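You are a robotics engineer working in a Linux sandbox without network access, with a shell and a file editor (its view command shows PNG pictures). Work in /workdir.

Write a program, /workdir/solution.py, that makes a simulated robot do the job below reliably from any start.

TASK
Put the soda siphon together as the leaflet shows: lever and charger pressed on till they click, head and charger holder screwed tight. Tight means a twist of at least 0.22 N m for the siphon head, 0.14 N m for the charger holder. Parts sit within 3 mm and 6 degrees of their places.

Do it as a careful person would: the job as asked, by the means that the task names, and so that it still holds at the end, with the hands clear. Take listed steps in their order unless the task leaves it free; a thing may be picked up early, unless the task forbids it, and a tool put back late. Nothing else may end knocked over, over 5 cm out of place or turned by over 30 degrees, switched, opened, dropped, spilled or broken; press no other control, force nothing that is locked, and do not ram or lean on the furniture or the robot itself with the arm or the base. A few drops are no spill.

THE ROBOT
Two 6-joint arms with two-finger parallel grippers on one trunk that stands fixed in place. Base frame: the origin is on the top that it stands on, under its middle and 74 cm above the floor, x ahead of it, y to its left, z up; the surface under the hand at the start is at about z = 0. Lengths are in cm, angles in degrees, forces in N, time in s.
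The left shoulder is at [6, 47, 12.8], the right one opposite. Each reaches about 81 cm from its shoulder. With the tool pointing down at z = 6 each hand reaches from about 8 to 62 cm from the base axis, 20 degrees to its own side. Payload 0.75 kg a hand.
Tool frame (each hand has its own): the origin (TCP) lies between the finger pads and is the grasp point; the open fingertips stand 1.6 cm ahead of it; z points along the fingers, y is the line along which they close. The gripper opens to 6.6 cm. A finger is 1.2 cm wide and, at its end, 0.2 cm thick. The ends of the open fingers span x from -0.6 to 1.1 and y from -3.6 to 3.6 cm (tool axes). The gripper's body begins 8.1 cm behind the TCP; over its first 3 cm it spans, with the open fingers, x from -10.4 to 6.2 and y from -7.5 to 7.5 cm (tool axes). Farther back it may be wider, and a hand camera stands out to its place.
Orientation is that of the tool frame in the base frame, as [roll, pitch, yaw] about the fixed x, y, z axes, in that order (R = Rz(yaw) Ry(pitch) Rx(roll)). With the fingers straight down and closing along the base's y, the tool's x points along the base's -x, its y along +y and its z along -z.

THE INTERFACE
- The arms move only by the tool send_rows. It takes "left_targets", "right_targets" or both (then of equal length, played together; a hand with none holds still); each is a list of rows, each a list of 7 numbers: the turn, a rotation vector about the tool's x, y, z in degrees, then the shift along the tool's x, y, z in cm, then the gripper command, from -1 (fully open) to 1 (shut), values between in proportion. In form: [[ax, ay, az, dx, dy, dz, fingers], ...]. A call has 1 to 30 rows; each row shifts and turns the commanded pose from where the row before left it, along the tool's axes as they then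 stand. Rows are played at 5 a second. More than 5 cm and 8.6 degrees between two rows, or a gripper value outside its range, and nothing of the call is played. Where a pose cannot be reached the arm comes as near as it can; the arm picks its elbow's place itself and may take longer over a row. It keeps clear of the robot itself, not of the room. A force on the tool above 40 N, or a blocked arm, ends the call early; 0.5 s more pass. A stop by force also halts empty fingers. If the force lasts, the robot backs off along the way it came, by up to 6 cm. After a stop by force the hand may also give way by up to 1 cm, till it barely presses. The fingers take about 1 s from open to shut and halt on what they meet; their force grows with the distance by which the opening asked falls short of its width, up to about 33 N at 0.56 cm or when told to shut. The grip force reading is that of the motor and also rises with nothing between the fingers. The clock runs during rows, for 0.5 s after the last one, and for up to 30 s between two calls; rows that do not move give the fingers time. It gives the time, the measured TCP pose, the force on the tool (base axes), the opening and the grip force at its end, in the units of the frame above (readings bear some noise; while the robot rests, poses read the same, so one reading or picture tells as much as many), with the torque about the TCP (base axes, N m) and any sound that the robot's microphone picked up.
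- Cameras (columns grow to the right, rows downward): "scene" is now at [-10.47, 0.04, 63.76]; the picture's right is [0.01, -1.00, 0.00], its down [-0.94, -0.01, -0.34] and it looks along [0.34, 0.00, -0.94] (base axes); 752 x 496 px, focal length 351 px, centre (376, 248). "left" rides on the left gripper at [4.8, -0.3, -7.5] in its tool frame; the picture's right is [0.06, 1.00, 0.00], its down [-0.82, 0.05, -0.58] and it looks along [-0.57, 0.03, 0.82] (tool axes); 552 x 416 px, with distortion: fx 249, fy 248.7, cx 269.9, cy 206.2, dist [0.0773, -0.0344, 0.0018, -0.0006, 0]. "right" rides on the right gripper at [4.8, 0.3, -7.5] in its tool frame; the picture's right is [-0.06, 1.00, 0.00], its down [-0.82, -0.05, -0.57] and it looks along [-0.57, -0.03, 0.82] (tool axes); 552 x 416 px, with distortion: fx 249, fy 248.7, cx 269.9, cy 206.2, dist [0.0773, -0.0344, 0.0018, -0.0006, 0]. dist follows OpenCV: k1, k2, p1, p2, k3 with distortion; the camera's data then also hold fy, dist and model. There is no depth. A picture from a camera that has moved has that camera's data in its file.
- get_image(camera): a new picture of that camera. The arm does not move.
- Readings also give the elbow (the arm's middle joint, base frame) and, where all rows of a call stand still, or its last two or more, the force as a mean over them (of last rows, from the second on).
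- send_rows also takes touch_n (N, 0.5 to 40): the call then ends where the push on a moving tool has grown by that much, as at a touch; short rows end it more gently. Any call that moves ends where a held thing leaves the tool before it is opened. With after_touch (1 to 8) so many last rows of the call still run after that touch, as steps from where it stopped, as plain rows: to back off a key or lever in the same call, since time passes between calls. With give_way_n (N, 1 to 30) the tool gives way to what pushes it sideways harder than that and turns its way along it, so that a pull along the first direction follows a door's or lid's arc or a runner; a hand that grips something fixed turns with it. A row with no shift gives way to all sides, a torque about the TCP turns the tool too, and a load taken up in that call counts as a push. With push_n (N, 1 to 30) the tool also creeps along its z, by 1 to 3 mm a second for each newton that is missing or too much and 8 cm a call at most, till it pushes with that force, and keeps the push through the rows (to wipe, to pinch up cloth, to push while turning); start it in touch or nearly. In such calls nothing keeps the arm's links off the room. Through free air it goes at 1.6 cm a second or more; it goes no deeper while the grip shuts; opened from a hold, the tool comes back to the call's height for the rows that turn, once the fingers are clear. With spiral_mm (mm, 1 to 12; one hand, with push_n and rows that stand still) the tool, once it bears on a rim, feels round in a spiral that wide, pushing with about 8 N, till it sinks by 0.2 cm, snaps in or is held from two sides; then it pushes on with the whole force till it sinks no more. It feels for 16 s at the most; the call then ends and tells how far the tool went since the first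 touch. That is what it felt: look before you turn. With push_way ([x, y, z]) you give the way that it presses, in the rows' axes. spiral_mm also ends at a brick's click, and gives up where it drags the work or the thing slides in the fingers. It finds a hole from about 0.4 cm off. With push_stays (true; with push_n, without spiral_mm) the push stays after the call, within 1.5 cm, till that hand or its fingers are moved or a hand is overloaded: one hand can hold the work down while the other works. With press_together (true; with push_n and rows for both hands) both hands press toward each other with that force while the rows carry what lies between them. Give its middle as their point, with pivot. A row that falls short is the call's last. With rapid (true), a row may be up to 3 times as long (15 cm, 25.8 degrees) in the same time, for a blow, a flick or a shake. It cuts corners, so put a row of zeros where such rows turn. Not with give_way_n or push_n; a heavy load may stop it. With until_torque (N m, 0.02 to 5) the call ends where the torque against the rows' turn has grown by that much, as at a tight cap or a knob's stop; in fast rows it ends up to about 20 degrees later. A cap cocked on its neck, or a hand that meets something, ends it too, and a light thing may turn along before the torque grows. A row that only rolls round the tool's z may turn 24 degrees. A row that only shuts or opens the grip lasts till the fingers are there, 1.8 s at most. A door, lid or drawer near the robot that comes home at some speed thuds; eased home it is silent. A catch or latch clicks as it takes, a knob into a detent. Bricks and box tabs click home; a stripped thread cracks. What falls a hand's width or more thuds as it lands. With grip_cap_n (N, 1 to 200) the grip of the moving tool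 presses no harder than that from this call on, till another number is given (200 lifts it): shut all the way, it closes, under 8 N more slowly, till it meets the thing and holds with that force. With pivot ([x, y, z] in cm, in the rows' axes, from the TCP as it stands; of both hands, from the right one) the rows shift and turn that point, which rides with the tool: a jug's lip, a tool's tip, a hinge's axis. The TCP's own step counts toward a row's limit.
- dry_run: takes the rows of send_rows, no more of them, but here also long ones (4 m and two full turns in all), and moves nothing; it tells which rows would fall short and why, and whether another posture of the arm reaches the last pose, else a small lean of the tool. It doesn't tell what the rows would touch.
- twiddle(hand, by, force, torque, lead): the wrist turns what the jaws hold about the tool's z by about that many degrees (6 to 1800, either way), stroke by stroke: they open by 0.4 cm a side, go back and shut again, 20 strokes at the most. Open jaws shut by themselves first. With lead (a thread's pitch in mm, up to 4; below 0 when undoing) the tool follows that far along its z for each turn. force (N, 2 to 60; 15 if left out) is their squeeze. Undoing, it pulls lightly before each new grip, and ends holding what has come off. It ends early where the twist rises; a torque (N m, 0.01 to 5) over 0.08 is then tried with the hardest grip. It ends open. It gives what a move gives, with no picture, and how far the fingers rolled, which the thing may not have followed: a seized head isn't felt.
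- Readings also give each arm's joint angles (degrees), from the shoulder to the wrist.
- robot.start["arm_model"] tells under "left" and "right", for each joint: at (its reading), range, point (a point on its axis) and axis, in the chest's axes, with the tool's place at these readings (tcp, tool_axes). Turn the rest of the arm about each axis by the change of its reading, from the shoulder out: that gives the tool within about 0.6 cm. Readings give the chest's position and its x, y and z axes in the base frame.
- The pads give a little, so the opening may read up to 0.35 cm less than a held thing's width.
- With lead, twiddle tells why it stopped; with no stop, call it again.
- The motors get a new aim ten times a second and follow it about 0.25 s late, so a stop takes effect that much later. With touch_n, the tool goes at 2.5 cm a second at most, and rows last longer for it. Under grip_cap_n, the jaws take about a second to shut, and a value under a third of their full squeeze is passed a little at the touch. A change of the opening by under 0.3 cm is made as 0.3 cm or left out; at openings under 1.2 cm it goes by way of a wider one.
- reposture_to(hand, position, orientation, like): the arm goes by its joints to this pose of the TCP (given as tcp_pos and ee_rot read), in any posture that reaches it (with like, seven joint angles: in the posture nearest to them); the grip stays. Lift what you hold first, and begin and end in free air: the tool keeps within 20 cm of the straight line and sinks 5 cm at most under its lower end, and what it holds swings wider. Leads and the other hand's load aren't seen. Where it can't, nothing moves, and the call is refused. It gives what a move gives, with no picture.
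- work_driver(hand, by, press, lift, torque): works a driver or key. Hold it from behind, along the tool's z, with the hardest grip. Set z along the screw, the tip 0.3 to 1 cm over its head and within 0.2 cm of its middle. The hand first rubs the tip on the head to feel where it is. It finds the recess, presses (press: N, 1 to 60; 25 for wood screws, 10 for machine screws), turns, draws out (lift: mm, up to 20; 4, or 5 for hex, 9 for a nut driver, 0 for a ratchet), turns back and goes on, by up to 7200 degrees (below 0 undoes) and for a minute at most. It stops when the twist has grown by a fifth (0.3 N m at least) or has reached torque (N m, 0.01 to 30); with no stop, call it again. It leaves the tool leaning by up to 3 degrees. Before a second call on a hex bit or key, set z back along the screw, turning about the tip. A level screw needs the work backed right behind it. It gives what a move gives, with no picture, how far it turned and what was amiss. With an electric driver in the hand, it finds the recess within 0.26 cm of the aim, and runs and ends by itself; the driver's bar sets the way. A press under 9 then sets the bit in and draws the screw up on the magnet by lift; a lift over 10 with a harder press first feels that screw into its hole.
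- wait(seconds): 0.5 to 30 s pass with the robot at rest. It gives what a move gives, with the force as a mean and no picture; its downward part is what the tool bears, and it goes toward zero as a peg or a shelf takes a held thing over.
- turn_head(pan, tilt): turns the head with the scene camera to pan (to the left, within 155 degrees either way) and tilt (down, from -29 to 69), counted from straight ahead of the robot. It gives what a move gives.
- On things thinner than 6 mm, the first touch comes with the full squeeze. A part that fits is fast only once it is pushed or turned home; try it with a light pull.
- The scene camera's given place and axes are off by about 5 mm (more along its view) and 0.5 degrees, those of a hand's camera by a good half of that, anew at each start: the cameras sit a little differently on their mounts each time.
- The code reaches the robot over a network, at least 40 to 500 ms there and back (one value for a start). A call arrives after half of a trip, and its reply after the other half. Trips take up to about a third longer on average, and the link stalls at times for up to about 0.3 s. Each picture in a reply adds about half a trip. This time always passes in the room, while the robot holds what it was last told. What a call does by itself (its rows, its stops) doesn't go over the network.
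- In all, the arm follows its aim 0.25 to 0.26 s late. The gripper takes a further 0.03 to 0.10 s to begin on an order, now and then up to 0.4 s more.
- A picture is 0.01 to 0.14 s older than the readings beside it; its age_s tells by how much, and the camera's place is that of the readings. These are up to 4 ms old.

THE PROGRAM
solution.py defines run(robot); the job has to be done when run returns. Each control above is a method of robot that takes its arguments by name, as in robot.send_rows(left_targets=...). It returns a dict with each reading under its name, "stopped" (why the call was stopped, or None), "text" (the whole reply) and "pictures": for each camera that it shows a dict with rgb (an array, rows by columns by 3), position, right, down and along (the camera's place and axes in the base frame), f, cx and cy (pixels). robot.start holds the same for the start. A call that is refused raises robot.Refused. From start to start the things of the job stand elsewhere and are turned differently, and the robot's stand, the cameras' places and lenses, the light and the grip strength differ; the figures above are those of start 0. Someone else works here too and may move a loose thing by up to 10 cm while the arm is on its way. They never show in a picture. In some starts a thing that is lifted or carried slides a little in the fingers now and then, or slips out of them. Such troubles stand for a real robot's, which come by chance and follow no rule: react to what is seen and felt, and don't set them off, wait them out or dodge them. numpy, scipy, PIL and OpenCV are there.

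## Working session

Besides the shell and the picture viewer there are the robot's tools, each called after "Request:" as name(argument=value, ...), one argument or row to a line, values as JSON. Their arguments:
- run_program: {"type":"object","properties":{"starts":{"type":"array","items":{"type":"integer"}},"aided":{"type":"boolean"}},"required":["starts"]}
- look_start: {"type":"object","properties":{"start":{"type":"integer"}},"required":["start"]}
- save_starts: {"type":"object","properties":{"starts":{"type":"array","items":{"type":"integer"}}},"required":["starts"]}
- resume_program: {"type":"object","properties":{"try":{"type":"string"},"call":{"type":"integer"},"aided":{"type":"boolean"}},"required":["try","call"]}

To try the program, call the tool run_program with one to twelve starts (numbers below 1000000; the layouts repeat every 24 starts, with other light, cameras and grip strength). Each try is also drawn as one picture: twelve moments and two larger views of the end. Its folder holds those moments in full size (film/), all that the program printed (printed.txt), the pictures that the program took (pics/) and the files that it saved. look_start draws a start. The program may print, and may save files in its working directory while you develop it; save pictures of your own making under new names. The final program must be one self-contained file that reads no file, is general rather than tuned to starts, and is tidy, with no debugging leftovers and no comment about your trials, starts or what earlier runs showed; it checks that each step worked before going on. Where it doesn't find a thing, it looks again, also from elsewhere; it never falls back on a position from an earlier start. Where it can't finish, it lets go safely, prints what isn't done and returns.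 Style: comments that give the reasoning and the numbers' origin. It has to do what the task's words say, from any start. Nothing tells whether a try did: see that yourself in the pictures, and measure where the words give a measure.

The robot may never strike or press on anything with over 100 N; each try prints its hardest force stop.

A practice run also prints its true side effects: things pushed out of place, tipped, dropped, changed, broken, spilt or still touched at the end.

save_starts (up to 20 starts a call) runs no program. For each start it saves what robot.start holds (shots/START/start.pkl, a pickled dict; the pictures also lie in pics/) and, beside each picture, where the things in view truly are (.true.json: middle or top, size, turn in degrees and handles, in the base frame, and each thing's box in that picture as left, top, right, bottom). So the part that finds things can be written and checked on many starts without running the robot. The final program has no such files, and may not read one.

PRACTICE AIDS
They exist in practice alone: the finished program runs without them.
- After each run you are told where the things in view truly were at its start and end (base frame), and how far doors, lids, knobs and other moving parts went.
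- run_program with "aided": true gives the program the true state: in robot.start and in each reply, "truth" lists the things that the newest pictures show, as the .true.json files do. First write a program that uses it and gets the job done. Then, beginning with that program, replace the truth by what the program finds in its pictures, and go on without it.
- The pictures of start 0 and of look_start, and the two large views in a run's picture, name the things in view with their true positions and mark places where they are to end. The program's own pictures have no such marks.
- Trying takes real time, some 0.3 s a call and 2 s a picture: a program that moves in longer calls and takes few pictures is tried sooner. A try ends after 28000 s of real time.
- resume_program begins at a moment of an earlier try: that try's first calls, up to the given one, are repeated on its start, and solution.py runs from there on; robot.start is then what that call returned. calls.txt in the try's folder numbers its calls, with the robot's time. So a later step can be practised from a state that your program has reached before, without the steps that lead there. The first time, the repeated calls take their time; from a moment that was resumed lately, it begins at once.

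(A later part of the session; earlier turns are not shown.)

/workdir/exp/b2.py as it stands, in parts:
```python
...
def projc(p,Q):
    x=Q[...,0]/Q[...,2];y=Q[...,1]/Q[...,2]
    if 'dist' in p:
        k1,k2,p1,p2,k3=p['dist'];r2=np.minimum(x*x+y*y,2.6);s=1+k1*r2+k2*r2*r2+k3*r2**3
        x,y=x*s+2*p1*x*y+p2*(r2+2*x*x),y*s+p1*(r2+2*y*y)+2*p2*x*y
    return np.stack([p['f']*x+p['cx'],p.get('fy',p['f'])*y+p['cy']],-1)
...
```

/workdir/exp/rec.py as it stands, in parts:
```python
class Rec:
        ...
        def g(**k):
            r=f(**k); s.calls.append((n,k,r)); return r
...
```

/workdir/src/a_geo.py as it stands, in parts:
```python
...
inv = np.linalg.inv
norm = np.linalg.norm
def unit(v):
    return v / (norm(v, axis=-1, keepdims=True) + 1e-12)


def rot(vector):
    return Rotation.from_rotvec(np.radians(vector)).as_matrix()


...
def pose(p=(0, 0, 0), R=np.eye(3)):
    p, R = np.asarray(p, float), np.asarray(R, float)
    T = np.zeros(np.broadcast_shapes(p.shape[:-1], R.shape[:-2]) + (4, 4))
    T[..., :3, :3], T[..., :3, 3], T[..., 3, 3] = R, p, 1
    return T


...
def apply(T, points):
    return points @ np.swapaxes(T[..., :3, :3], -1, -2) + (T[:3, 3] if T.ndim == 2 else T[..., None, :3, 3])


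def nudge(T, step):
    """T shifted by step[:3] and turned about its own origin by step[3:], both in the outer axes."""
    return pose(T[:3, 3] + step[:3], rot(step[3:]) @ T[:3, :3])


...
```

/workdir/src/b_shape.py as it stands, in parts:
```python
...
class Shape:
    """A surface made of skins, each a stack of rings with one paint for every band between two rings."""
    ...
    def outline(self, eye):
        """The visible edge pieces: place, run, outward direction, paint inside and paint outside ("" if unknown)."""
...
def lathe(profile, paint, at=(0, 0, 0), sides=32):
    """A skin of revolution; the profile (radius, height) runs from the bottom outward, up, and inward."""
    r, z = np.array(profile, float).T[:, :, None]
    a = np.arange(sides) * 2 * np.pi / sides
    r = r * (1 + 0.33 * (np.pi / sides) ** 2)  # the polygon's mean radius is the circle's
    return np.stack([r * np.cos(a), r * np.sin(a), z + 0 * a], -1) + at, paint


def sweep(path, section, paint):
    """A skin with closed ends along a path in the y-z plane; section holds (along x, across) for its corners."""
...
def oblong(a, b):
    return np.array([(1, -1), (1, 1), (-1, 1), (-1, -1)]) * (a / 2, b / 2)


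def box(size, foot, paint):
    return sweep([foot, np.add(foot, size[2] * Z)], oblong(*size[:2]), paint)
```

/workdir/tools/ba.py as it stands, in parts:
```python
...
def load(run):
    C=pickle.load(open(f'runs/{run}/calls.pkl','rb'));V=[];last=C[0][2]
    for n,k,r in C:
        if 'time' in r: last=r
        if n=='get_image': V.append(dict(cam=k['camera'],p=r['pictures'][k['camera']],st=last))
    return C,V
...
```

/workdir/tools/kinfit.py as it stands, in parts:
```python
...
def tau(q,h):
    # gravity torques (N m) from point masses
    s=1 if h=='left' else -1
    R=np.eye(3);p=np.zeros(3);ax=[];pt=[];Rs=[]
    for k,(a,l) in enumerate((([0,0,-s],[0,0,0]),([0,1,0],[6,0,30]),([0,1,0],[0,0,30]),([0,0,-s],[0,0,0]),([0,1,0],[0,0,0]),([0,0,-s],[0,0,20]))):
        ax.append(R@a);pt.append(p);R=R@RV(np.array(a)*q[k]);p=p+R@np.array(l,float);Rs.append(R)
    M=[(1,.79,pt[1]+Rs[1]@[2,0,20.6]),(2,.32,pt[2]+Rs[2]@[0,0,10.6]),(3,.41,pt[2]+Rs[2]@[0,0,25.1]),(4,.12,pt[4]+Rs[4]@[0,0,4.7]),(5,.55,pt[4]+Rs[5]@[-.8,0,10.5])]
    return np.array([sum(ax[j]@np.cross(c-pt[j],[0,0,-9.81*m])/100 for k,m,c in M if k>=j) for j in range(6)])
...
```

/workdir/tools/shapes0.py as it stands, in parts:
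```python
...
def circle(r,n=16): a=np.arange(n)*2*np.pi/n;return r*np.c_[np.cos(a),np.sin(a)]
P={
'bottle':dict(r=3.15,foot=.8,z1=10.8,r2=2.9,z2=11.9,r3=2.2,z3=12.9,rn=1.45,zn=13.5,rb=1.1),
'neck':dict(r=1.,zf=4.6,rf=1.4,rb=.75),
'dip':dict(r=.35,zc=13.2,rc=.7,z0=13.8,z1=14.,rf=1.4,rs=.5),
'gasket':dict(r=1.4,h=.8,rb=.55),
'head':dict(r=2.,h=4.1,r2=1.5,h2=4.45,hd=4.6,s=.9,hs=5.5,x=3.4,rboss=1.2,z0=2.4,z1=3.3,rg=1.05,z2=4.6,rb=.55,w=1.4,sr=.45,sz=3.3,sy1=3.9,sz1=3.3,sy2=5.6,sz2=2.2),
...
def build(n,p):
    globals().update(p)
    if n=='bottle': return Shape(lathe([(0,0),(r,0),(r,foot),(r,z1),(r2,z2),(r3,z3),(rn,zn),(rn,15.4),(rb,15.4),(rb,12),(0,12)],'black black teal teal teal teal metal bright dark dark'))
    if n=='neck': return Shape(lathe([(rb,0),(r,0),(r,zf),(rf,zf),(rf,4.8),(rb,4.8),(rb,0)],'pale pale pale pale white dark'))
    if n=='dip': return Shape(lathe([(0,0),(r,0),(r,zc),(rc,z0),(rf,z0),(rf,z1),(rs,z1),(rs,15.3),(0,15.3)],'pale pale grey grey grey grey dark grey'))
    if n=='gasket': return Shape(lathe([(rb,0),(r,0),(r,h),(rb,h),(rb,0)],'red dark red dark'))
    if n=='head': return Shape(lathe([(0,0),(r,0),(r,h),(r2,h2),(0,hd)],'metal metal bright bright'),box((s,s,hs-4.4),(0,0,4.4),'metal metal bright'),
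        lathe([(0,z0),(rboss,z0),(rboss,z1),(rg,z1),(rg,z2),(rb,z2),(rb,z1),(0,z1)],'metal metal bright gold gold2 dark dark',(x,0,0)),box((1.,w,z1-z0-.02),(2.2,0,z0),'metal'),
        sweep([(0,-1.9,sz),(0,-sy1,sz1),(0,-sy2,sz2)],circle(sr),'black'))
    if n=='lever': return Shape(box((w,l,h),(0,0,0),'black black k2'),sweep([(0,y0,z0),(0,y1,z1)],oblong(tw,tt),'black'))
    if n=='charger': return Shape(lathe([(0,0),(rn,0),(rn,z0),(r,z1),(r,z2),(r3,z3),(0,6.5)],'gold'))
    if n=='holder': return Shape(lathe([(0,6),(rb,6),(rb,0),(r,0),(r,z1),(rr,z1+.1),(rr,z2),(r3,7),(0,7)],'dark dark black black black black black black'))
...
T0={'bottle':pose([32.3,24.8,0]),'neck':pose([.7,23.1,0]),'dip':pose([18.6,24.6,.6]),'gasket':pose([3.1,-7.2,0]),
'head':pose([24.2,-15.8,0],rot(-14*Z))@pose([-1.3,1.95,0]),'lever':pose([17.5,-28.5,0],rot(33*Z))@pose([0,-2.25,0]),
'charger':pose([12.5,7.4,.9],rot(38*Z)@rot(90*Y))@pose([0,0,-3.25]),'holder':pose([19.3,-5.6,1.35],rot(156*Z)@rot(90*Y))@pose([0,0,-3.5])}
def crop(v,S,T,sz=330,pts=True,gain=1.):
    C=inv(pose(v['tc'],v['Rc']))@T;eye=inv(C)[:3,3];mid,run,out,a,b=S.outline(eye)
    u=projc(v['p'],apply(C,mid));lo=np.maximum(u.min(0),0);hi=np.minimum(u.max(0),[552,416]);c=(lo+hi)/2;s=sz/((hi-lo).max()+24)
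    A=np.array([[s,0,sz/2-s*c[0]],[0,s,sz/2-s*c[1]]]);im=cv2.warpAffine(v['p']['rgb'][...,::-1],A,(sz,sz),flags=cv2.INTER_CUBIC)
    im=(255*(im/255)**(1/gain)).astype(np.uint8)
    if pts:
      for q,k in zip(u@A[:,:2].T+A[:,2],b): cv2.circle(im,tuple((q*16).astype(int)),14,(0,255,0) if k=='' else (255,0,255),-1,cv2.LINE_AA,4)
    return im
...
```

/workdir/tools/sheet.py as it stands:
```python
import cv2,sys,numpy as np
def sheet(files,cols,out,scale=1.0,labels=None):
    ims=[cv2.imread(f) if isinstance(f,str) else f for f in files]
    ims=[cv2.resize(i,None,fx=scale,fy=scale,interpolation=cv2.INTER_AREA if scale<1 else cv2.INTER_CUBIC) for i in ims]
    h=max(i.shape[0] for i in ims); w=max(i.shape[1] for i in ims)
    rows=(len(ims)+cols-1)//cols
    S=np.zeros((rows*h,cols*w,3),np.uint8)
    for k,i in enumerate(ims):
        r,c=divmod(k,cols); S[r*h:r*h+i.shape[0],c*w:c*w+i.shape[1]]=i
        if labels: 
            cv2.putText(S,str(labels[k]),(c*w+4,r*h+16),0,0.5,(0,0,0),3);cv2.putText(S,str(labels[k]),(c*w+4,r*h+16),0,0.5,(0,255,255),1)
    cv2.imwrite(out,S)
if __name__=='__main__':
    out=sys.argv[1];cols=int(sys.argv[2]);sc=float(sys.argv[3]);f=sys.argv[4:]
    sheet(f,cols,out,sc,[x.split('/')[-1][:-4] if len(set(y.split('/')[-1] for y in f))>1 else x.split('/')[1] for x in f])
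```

View /workdir/view/a.png

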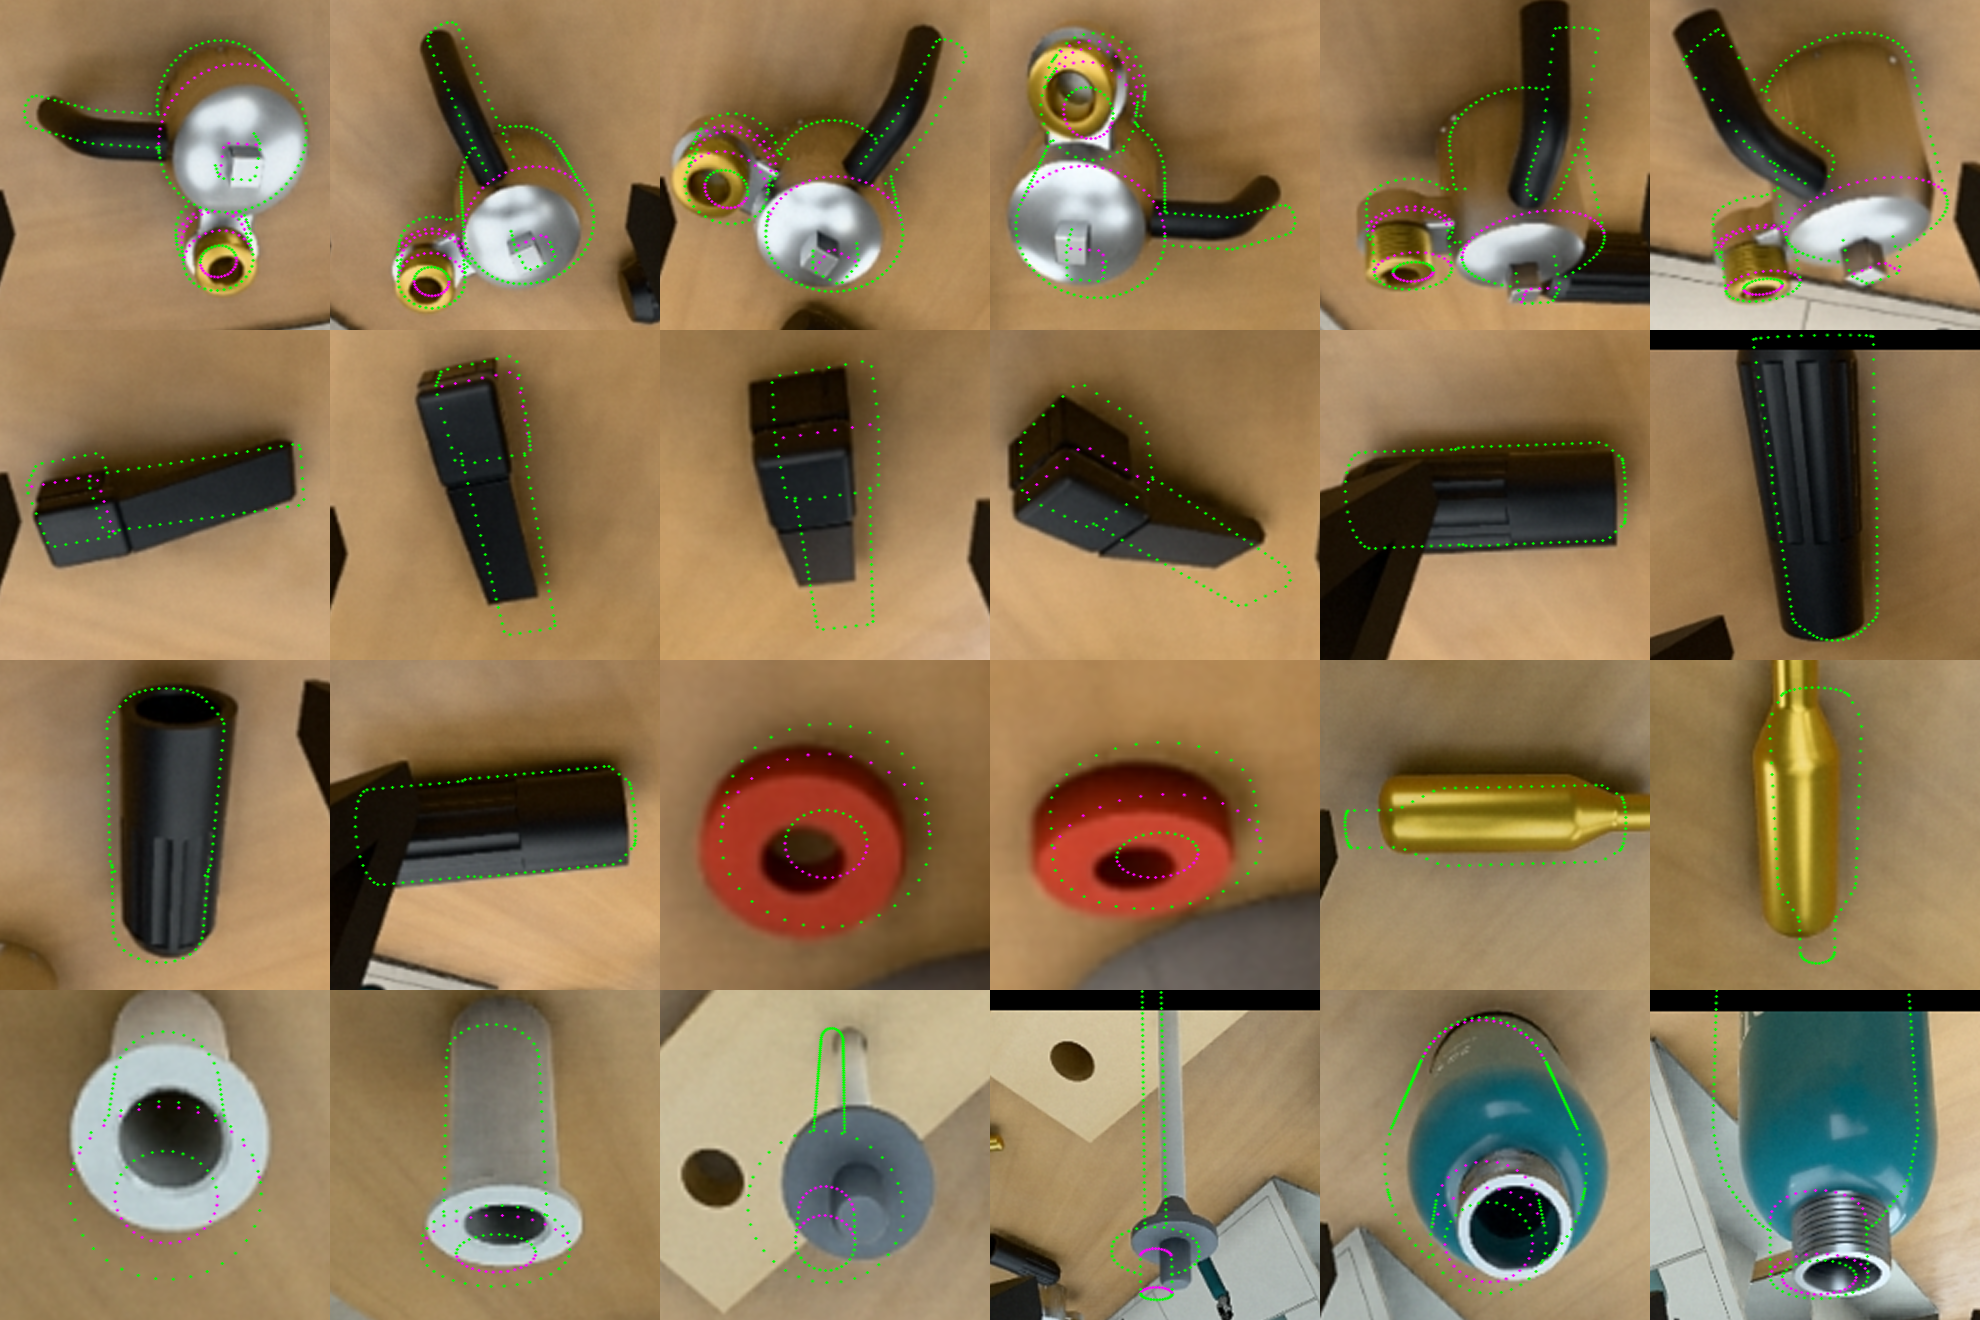

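```bash
cd /workdir; cat > tools/shapes1.py <<'E'
import sys
sys.path.insert(0,'tools')
import shapes0
from shapes0 import *
from scipy.ndimage import map_coordinates
P['lever']=dict(w=1.4,h=1.1,cw=1.6,cl=2.,cy=.2,ch=1.7,tw=1.3,tt=.4,y0=1.1,z0=1.4,y1=5.2,z1=.4)
P['head'].update(r2=1.8,h2=4.1,hd=4.6,h=2.4,r=1.9,sy2=5.3,sz2=2.0,sz=3.4,sz1=3.2)
P['holder'].update(r=1.35,rr=1.4,z1=3.)
def build(n,p):
    globals().update(p)
    if n=='lever': return Shape(box((w,w,h),(0,0,0),'black'),box((cw,cl,ch-h),(0,cy,h),'black'),sweep([(0,y0,z0),(0,y1,z1)],oblong(tw,tt),'black'))
    if n=='head': return Shape(lathe([(0,0),(r,0),(r,h),(r2,h2),(1.,hd-.13),(0,hd)],'metal metal metal bright bright'),box((s,s,hs-4.4),(0,0,4.4),'metal metal bright'),
        lathe([(0,z0),(rboss,z0),(rboss,z1),(rg,z1),(rg,z2),(rb,z2),(rb,z1),(0,z1)],'metal metal bright gold gold2 dark dark',(x,0,0)),box((1.,w,z1-z0-.02),(2.2,0,z0),'metal'),
        sweep([(0,-1.7,sz),(0,-sy1,sz1),(0,-sy2,sz2)],circle(sr),'black'))
    return shapes0.build(n,p)
T0['charger']=pose([12.5,7.4,.9],rot(218*Z)@rot(90*Y))@pose([0,0,-3.25])
T0['holder']=pose([19.3,-5.6,1.35],rot(-24*Z)@rot(90*Y))@pose([0,0,-3.5])
def prof(v,u,n,L):
    s=np.arange(-L,L+.01,.25);q=u[:,None]+s[None,:,None]*n[:,None];im=v['p']['rgb'].astype(np.float32)
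    f=lambda q:cv2.remap(im,q[...,0].astype(np.float32),q[...,1].astype(np.float32),cv2.INTER_CUBIC,borderMode=cv2.BORDER_REPLICATE)
    t=n[:,::-1]*[1,-1];g=sum(f(q+.6*n[:,None]+k*t[:,None])-f(q-.6*n[:,None]+k*t[:,None]) for k in(-1,0,1))/3
    return s,norm(g,axis=-1)
def edges(v,S,T,dv):
    C=pose(dv)@inv(pose(v['tc'],v['Rc']))@T;mid,run,out,a,b=S.outline(inv(C)[:3,3]);u=projc(v['p'],apply(C,mid));n=unit(projc(v['p'],apply(C,mid+.02*out))-u)
    t=projc(v['p'],apply(C,mid+run))-u;w=norm(t,axis=1);n=unit(t[:,::-1]*[1,-1]);ok=(u>4).all(1)&(u<[548,412]).all(1)&(w>1e-3)
    return u[ok],n[ok],np.minimum(w[ok],6),(C,mid[ok],a[ok])
from scipy.spatial import cKDTree
from scipy.optimize import least_squares
out={};ims=[]
for name in sys.argv[1:]:
    W=[v for v in V if v['name']==name];p=dict(P[name]);T=T0[name];S=build(name,p);best=(0,)
    for dx in np.arange(-.8,.81,.1):
        for dy in np.arange(-.8,.81,.1):
            sc=0
            for v in W[:3]:
                u,n,w,_=edges(v,S,pose([dx,dy,0])@T,np.zeros(3));sc+=(np.minimum(prof(v,u,n,1)[1].max(1),40)*w).sum()/w.sum()
            if sc>best[0]: best=(sc,dx,dy)
    T=pose([best[1],best[2],0])@T;K=list(p);nk=len(K)
    x0=np.r_[[p[k] for k in K],np.zeros(4+3*len(W))];sd=np.r_[[.2]*nk,.3,.3,.15,3,[.04,.04,.02]*len(W)];x_=x0.copy()
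    def model(xx):
        S=build(name,dict(zip(K,xx)));Tt=nudge(T,np.r_[xx[nk:nk+3],0,0,xx[nk+3]]);return S,Tt,xx[nk+4:].reshape(-1,3)
    for L in(6,5,4,3,3,2,2,1.5,1.5):
        S,Tt,dv=model(x_);obs=[]
        for v,d in zip(W,dv):
            u,n,w,_=edges(v,S,Tt,d);s,g=prof(v,u,n,L+1);pk=np.zeros_like(g,bool);pk[:,1:-1]=(g[:,1:-1]>=g[:,:-2])&(g[:,1:-1]>=g[:,2:])
            sc=np.minimum(g,60)*pk*np.exp(-.5*(s/L*1.3)**2);k=sc.argmax(1);ok=sc.max(1)>7;obs.append((u[ok],n[ok],s[k][ok],(w*np.minimum(sc.max(1),30)/30)[ok]))
        def res(xx):
            S,Tt,dv=model(xx);r=[]
            for v,d,(u0,n0,s0,w0) in zip(W,dv,obs):
                u,n,w,_=edges(v,S,Tt,d);dd,i=cKDTree(u).query(u0);r.append(((u[i]-u0)*n[i]).sum(1)*(n[i]*n0).sum(1)*(dd<1)-s0)
            return np.concatenate(r)
        e=res(x_);J=np.array([np.clip((res(x_+.004*d*(sd>1)*10+.004*d)-e)/(.004*(11 if d@sd>1 else 1)),-60,60) for d in np.eye(len(x_))]).T
        w=np.concatenate([o[3] for o in obs])/(1+(e/(L/2.5))**2)/4
        H=J.T@(J*w[:,None])+np.diag(1/sd**2);x_=x_-np.linalg.solve(H,J.T@(w*e)+(x_-x0)/sd**2)
    S,Tt,dv=model(x_);print(name,best[1:],x_[nk:nk+4],'rms',np.median(abs(e)).round(2),' '.join(f'{k}={a:.2f}' for k,a in zip(K,x_)))
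    for v,d in zip(W,dv): v2=dict(v,tc=v['tc']-v['Rc']@d);ims.append(crop(v2,S,Tt,gain=1.6 if name in('lever','holder') else 1))
sheet(ims,6,'view/a.png')
E
time python3 tools/shapes1.py head lever holder gasket charger neck dip bottle
```

```text
head (np.float64(0.3999999999999997), np.float64(0.19999999999999973)) [-0.02 -0.03 -0.13  0.49] rms 0.25 r=2.05 h=2.41 r2=1.82 h2=4.31 hd=4.60 s=0.76 hs=5.51 x=3.42 rboss=1.15 z0=2.59 z1=3.61 rg=0.94 z2=4.67 rb=0.54 w=1.51 sr=0.53 sz=3.46 sy1=4.15 sz1=3.39 sy2=5.35 sz2=1.52
lever (np.float64(0.3999999999999997), np.float64(0.19999999999999973)) [-0.05  0.02 -0.02  0.19] rms 0.25 w=1.57 h=1.04 cw=1.53 cl=2.02 cy=0.25 ch=1.63 tw=1.38 tt=-0.00 y0=1.05 z0=1.72 y1=5.28 z1=0.49
holder (np.float64(0.2999999999999996), np.float64(0.19999999999999973)) [ 0.02  0.04 -0.12 -0.06] rms 0.25 r=1.34 rb=1.34 rr=1.34 z1=2.99 z2=6.48 r3=1.12
gasket (np.float64(0.2999999999999996), np.float64(0.19999999999999973)) [0.03 0.02 0.04 0.09] rms 0.25 r=1.34 h=0.79 rb=0.56
charger (np.float64(0.2999999999999996), np.float64(0.6999999999999995)) [ 0.07  0.    0.   -0.66] rms 0.25 r=0.88 rn=0.42 z0=1.05 z1=2.06 z2=6.05 r3=0.64 z3=6.33
neck (np.float64(0.4999999999999998), np.float64(0.6999999999999995)) [-0.01 -0.03 -0.07  0.69] rms 0.25 r=1.02 zf=4.82 rf=1.40 rb=0.74
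dip (np.float64(0.2999999999999996), np.float64(0.6999999999999995)) [ 0.01 -0.03 -0.05  0.07] rms 0.25 r=0.39 zc=13.26 rc=0.48 z0=13.92 z1=13.93 rf=1.39 rs=0.48
bottle (np.float64(0.19999999999999973), np.float64(0.6999999999999995)) [-0.08  0.03  0.07  2.34] rms 0.25 r=2.99 foot=0.89 z1=10.83 r2=2.94 z2=11.96 r3=2.49 z3=13.06 rn=1.41 zn=13.60 rb=1.13
real	0m17.681s
user	0m18.414s
sys	0m0.133s
```

View /workdir/view/a.png

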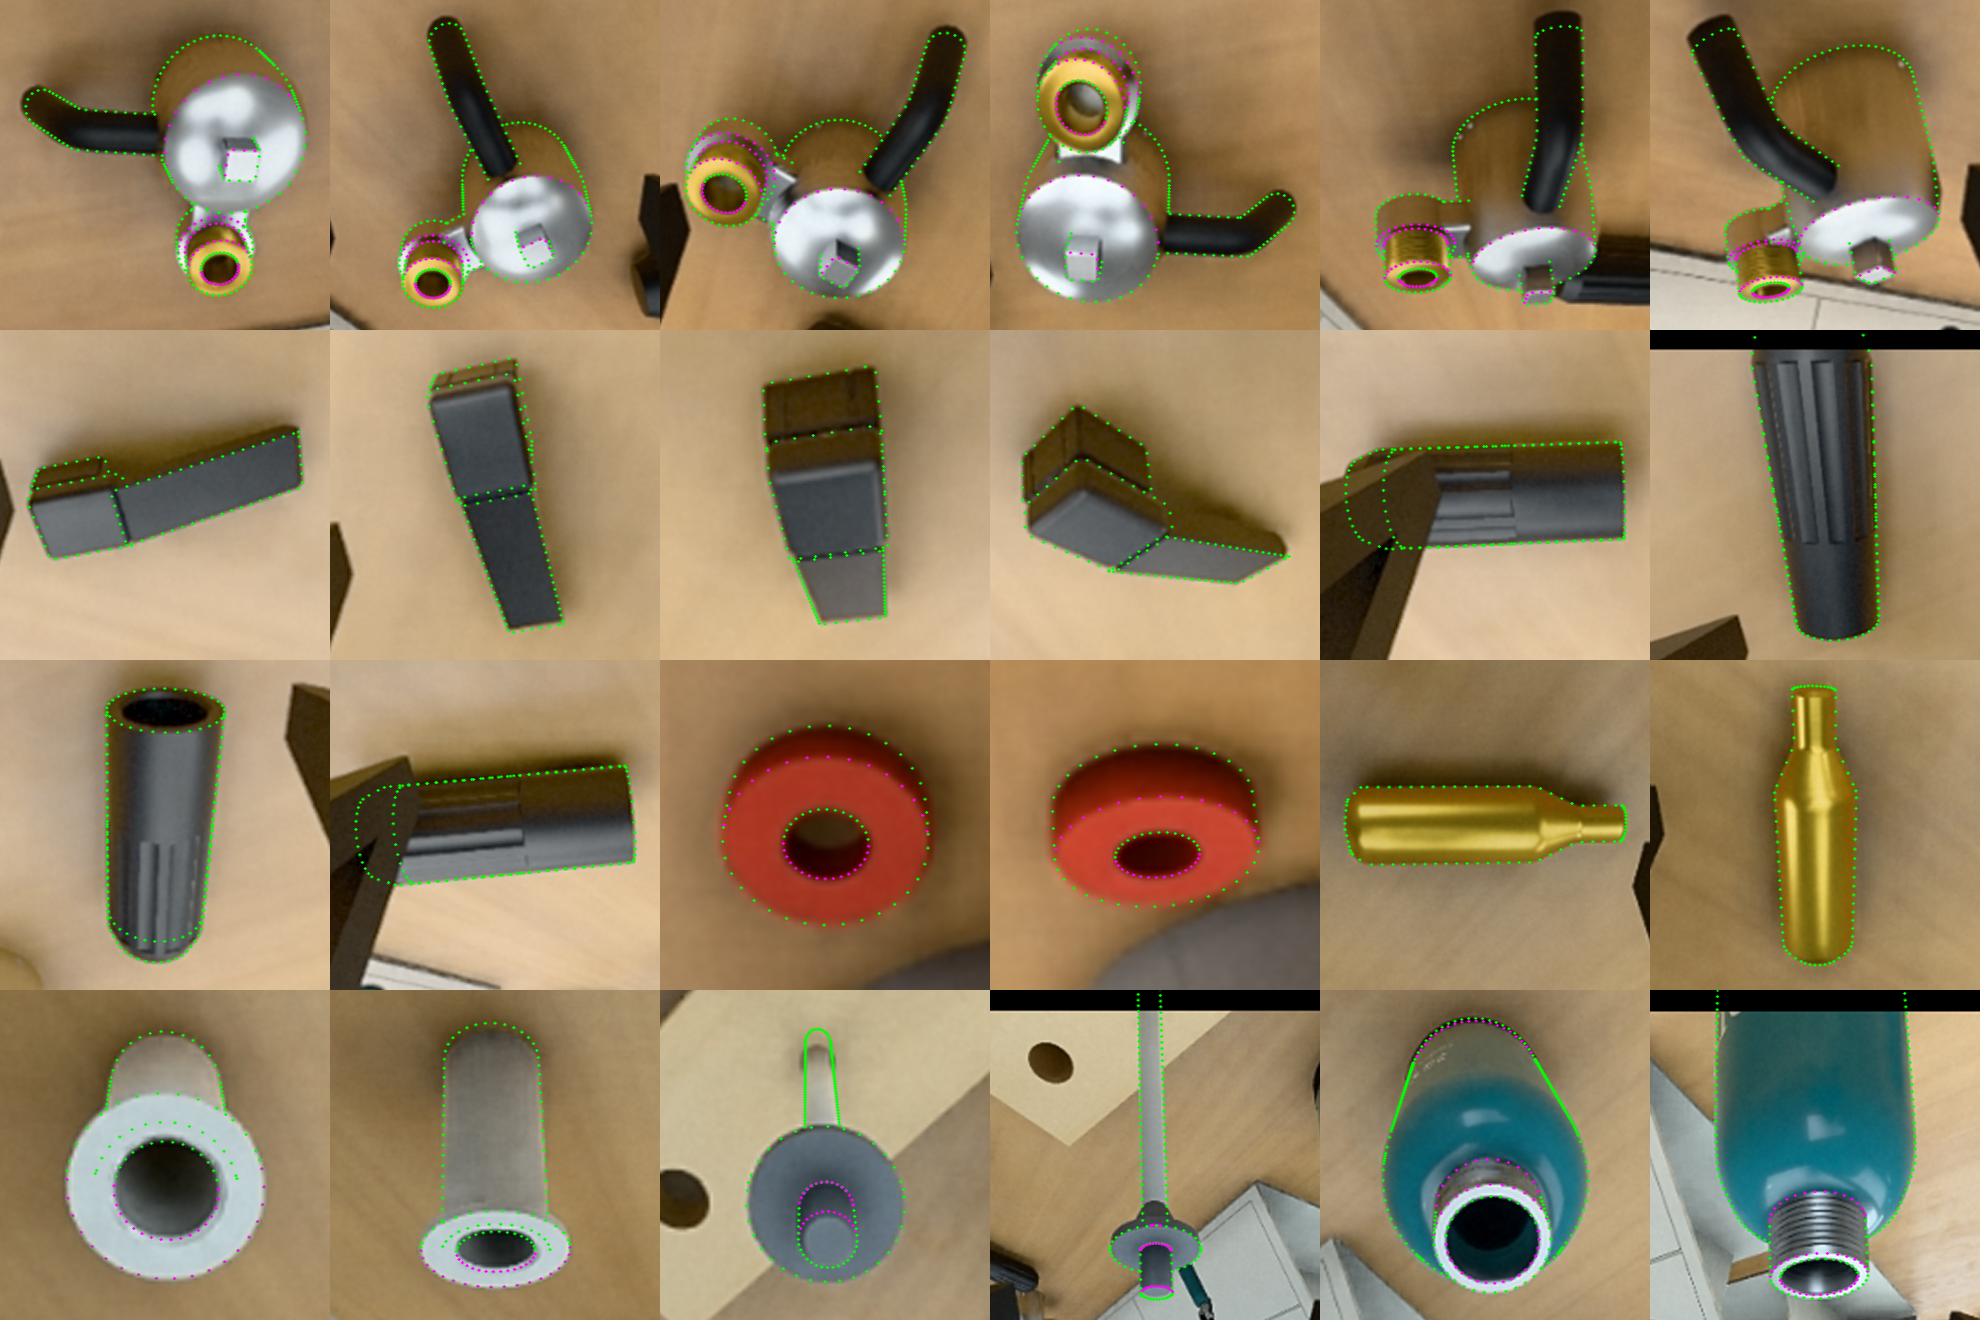

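```bash
cd /workdir; python3 - <<'E'
import sys,pickle,cv2,numpy as np
sys.path.insert(0,'tools')
from sheet import sheet
L=pickle.load(open('runs/005_start3/log.pkl','rb'));ims=[];lab=[]
for n,c,r,st in L[:4]:
    im=r['pictures'][c]['rgb'][...,::-1];ims.append((255*(im/255)**.55).astype(np.uint8));lab.append(f"{n} {c} {st['left_gripper_width']} {st['left_tcp_pos']} {st['left_ee_rot']}");print(lab[-1],st['right_tcp_pos'],st['right_ee_rot'],st['right_gripper_width'])
sheet(ims,2,'view/a.png',1.3,lab)
E
```

```text
grip left 6.6 [15.16, 12.34, 24.1] [179.0, 44.6, 89.3] [14.95, -12.31, 21.62] [-178.9, 0.5, 179.9] 6.6
grip left 6.6 [15.1, 12.21, 23.97] [179.1, 44.9, 89.4] [15.01, -12.16, 21.61] [-179.4, -0.8, -90.4] 6.6
grip left 6.6 [15.06, 12.21, 23.86] [179.2, 44.7, 89.4] [15.03, -12.03, 21.62] [179.4, 0.6, 90.3] 6.6
None scene 6.6 [15.06, 12.21, 23.86] [179.2, 44.7, 89.4] [15.03, -12.03, 21.62] [179.4, 0.6, 90.3] 6.6
```

View /workdir/view/a.png

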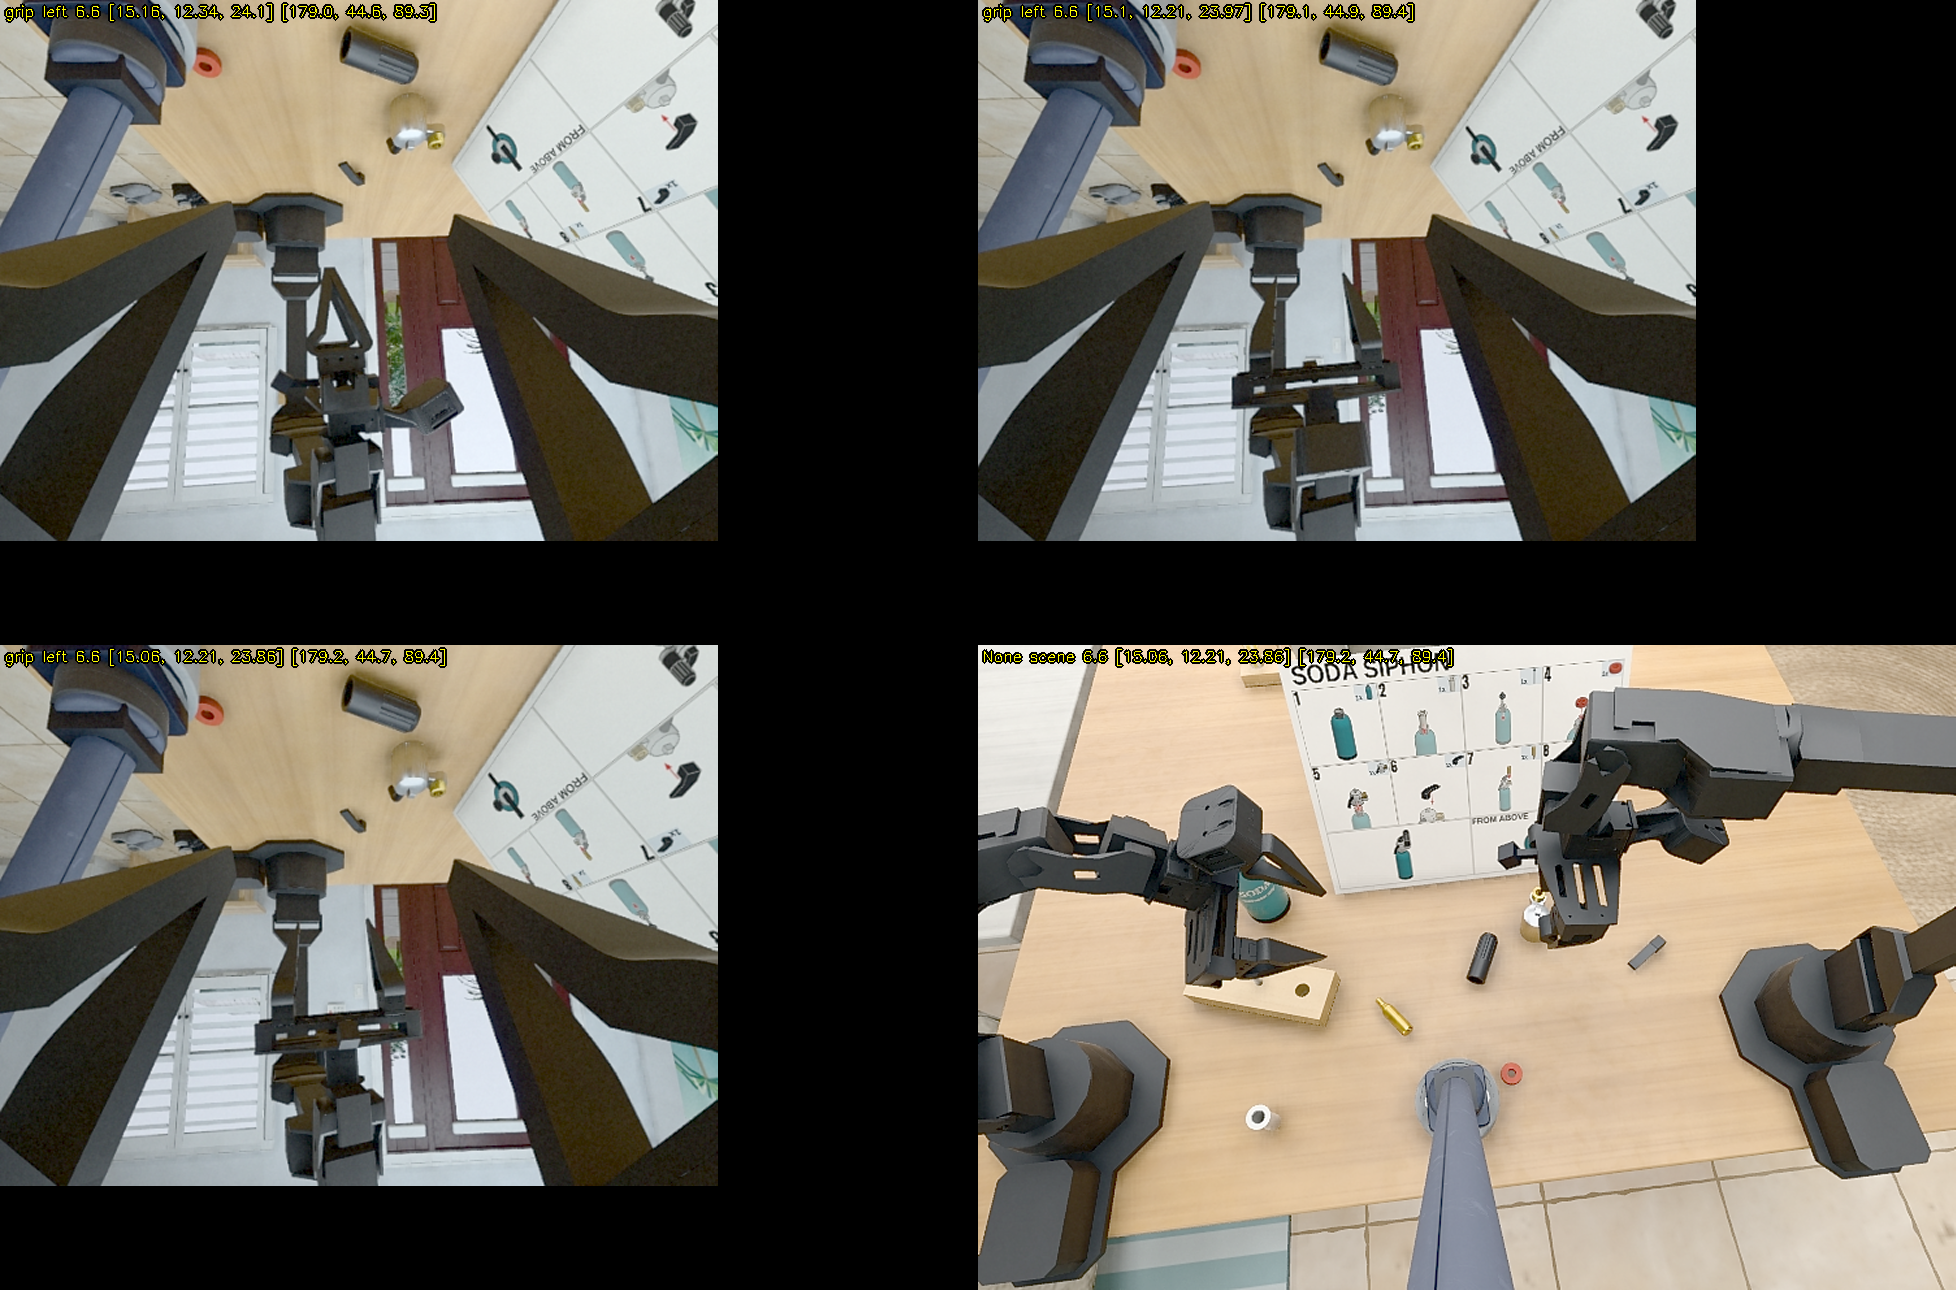

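```bash
cd /workdir; python3 - <<'E'
import sys,pickle
sys.path.insert(0,'tools')
from geo import *
from kinfit import tau
for r in('009_start3','009_start11'):
  o=pickle.load(open(f'runs/{r}/id.pkl','rb'))
  for n in(0,1):
    X=[x for x in o if x[0]==n and x[1]=='ramp'];L=np.array([x[3]-x[4] for x in X]);sg=np.array([1,1,-1,1,1,1])
    up=np.r_[L[7:11],L[38:]].mean(0);dn=L[20:31].mean(0)
    print(X[0][5].round(),'tau',tau(X[0][5],'right'),'\n   centre',(up+dn)/2,'half',(up-dn)/2*sg)
s=pickle.load(open('shots/0/start.pkl','rb'));print(s['arm_model']['left']);print({k:v for k,v in s['pictures']['left'].items() if k!='rgb'})
for i in range(0,24):
    s=pickle.load(open(f'shots/{i}/start.pkl','rb'));print(i,s['left_tcp_pos'],s['right_tcp_pos'],s['left_ee_rot'],s['pictures']['left']['f'],s['pictures']['scene']['f'],'dist' in s['pictures']['scene'],s['pictures']['scene']['position']) if i%3==0 else 0
E
grep -n "reposture" runs/009_start3/calls.txt | cut -c1-250; grep -n -B1 "reposture" runs/009_start3/calls.txt | cut -c1-80
```

```text
[75. 13. 75.  0. 92. 15.] tau [0.   5.57 3.35 0.01 0.04 0.  ] 
   centre [ 0.03 -1.24 -0.33  0.07 -0.09  0.04] half [0.13 1.11 0.42 0.14 0.18 0.19]
[ 74. -30. 127.   7.  38. -10.] tau [ 0.    1.73  3.76 -0.05  0.46 -0.  ] 
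   centre [-0.1  -0.63 -0.35  0.3  -0.14 -0.28] half [0.2  0.77 0.52 0.   0.17 0.21]
[75. 13. 75.  0. 92. 15.] tau [ 0.    5.57  3.35  0.01  0.04 -0.  ] 
   centre [-0.02 -1.26 -0.33  0.02 -0.04 -0.01] half [0.14 1.08 0.41 0.15 0.22 0.21]
[ 74. -30. 127.   7.  38. -10.] tau [ 0.    1.73  3.76 -0.05  0.46 -0.  ] 
   centre [ 0.01 -0.58 -0.41  0.11 -0.1  -0.03] half [0.09 0.74 0.47 0.14 0.23 0.11]
{'at': [51.6, 17.12, 0.0, 59.99, 0.05, 103.64, 51.48], 'range': [[-175.0, 175.0], [-104.0, 70.0], [0.0, 0.0], [2.0, 178.0], [-175.0, 175.0], [-105.0, 126.0], [-175.0, 175.0]], 'point': [[6.0, 47.0, -4.8], [6.0, 47.0, 0.0], [6.0, 47.0, 0.0], [15.02, 35.62, 26.92], [27.13, 20.34, 31.38], [33.19, 12.7, 33.62], [33.09, 12.81, 23.14]], 'axis': [[0.0, 0.0, -1.0], [0.7837, 0.6212, 0.0], [0.0, 0.0, 0.0], [0.7837, 0.6212, 0.0], [-0.6055, 0.7639, -0.2231], [0.7838, 0.621, -0.0008], [0.0087, -0.0098, 0.9999]], 'slides': [False, False, False, False, False, False, False], 'tcp': [33.02, 12.9, 13.64], 'tool_axes': [[-1.0, 0.0014, 0.008], [0.0015, 1.0, 0.0098], [-0.0079, 0.0098, -0.9999]]}
{'position': array([28.28, 12.42, 33.93]), 'right': array([-0.06,  1.  ,  0.01]), 'down': array([0.82, 0.04, 0.57]), 'along': array([ 0.57,  0.04, -0.82]), 'f': 249.0, 'cx': 269.9, 'cy': 206.2, 'fy': 248.7, 'dist': array([ 0.08, -0.03,  0.  , -0.  ,  0.  ]), 'model': 'radial', 'age_s': 0.043}
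0 [33.01, 12.86, 26.44] [32.01, -15.23, 26.44] [179.4, -0.5, 179.9] 249.0 351.4 False [-10.47   0.04  63.76]
3 [28.6, 42.43, 34.24] [30.03, -47.04, 32.61] [179.9, -0.3, -180.0] 249.0 386.4 False [-9.96 -0.69 64.16]
6 [29.72, 19.34, 29.6] [27.86, -8.21, 29.04] [179.7, -0.3, 179.9] 249.0 387.1 False [-10.28  -0.28  63.89]
9 [30.71, 32.59, 26.55] [30.07, -46.99, 32.57] [179.8, -0.5, 179.9] 249.0 295.8 False [-10.28   0.19  63.89]
12 [30.46, 18.11, 26.49] [33.62, -11.39, 26.36] [179.5, -0.4, 179.9] 249.0 328.8 False [-10.72  -2.2   63.89]
15 [24.9, 38.98, 32.32] [30.06, -47.0, 32.64] [179.8, -0.2, 180.0] 249.0 340.7 False [-10.65   2.02  63.88]
18 [26.86, 37.18, 29.04] [30.03, -47.02, 32.65] [179.7, -0.4, 180.0] 249.0 317.3 False [-10.37  -1.02  63.88]
21 [29.58, 19.59, 26.46] [30.05, -47.01, 32.66] [179.4, -0.4, -180.0] 249.0 295.7 False [-10.31  -0.62  63.88]
5:5 9.1 s reposture_to
95:95 131.0 s reposture_to
4-4 8.0 s send_rows
5:5 9.1 s reposture_to
--
94-94 129.8 s send_rows
95:95 131.0 s reposture_to
```

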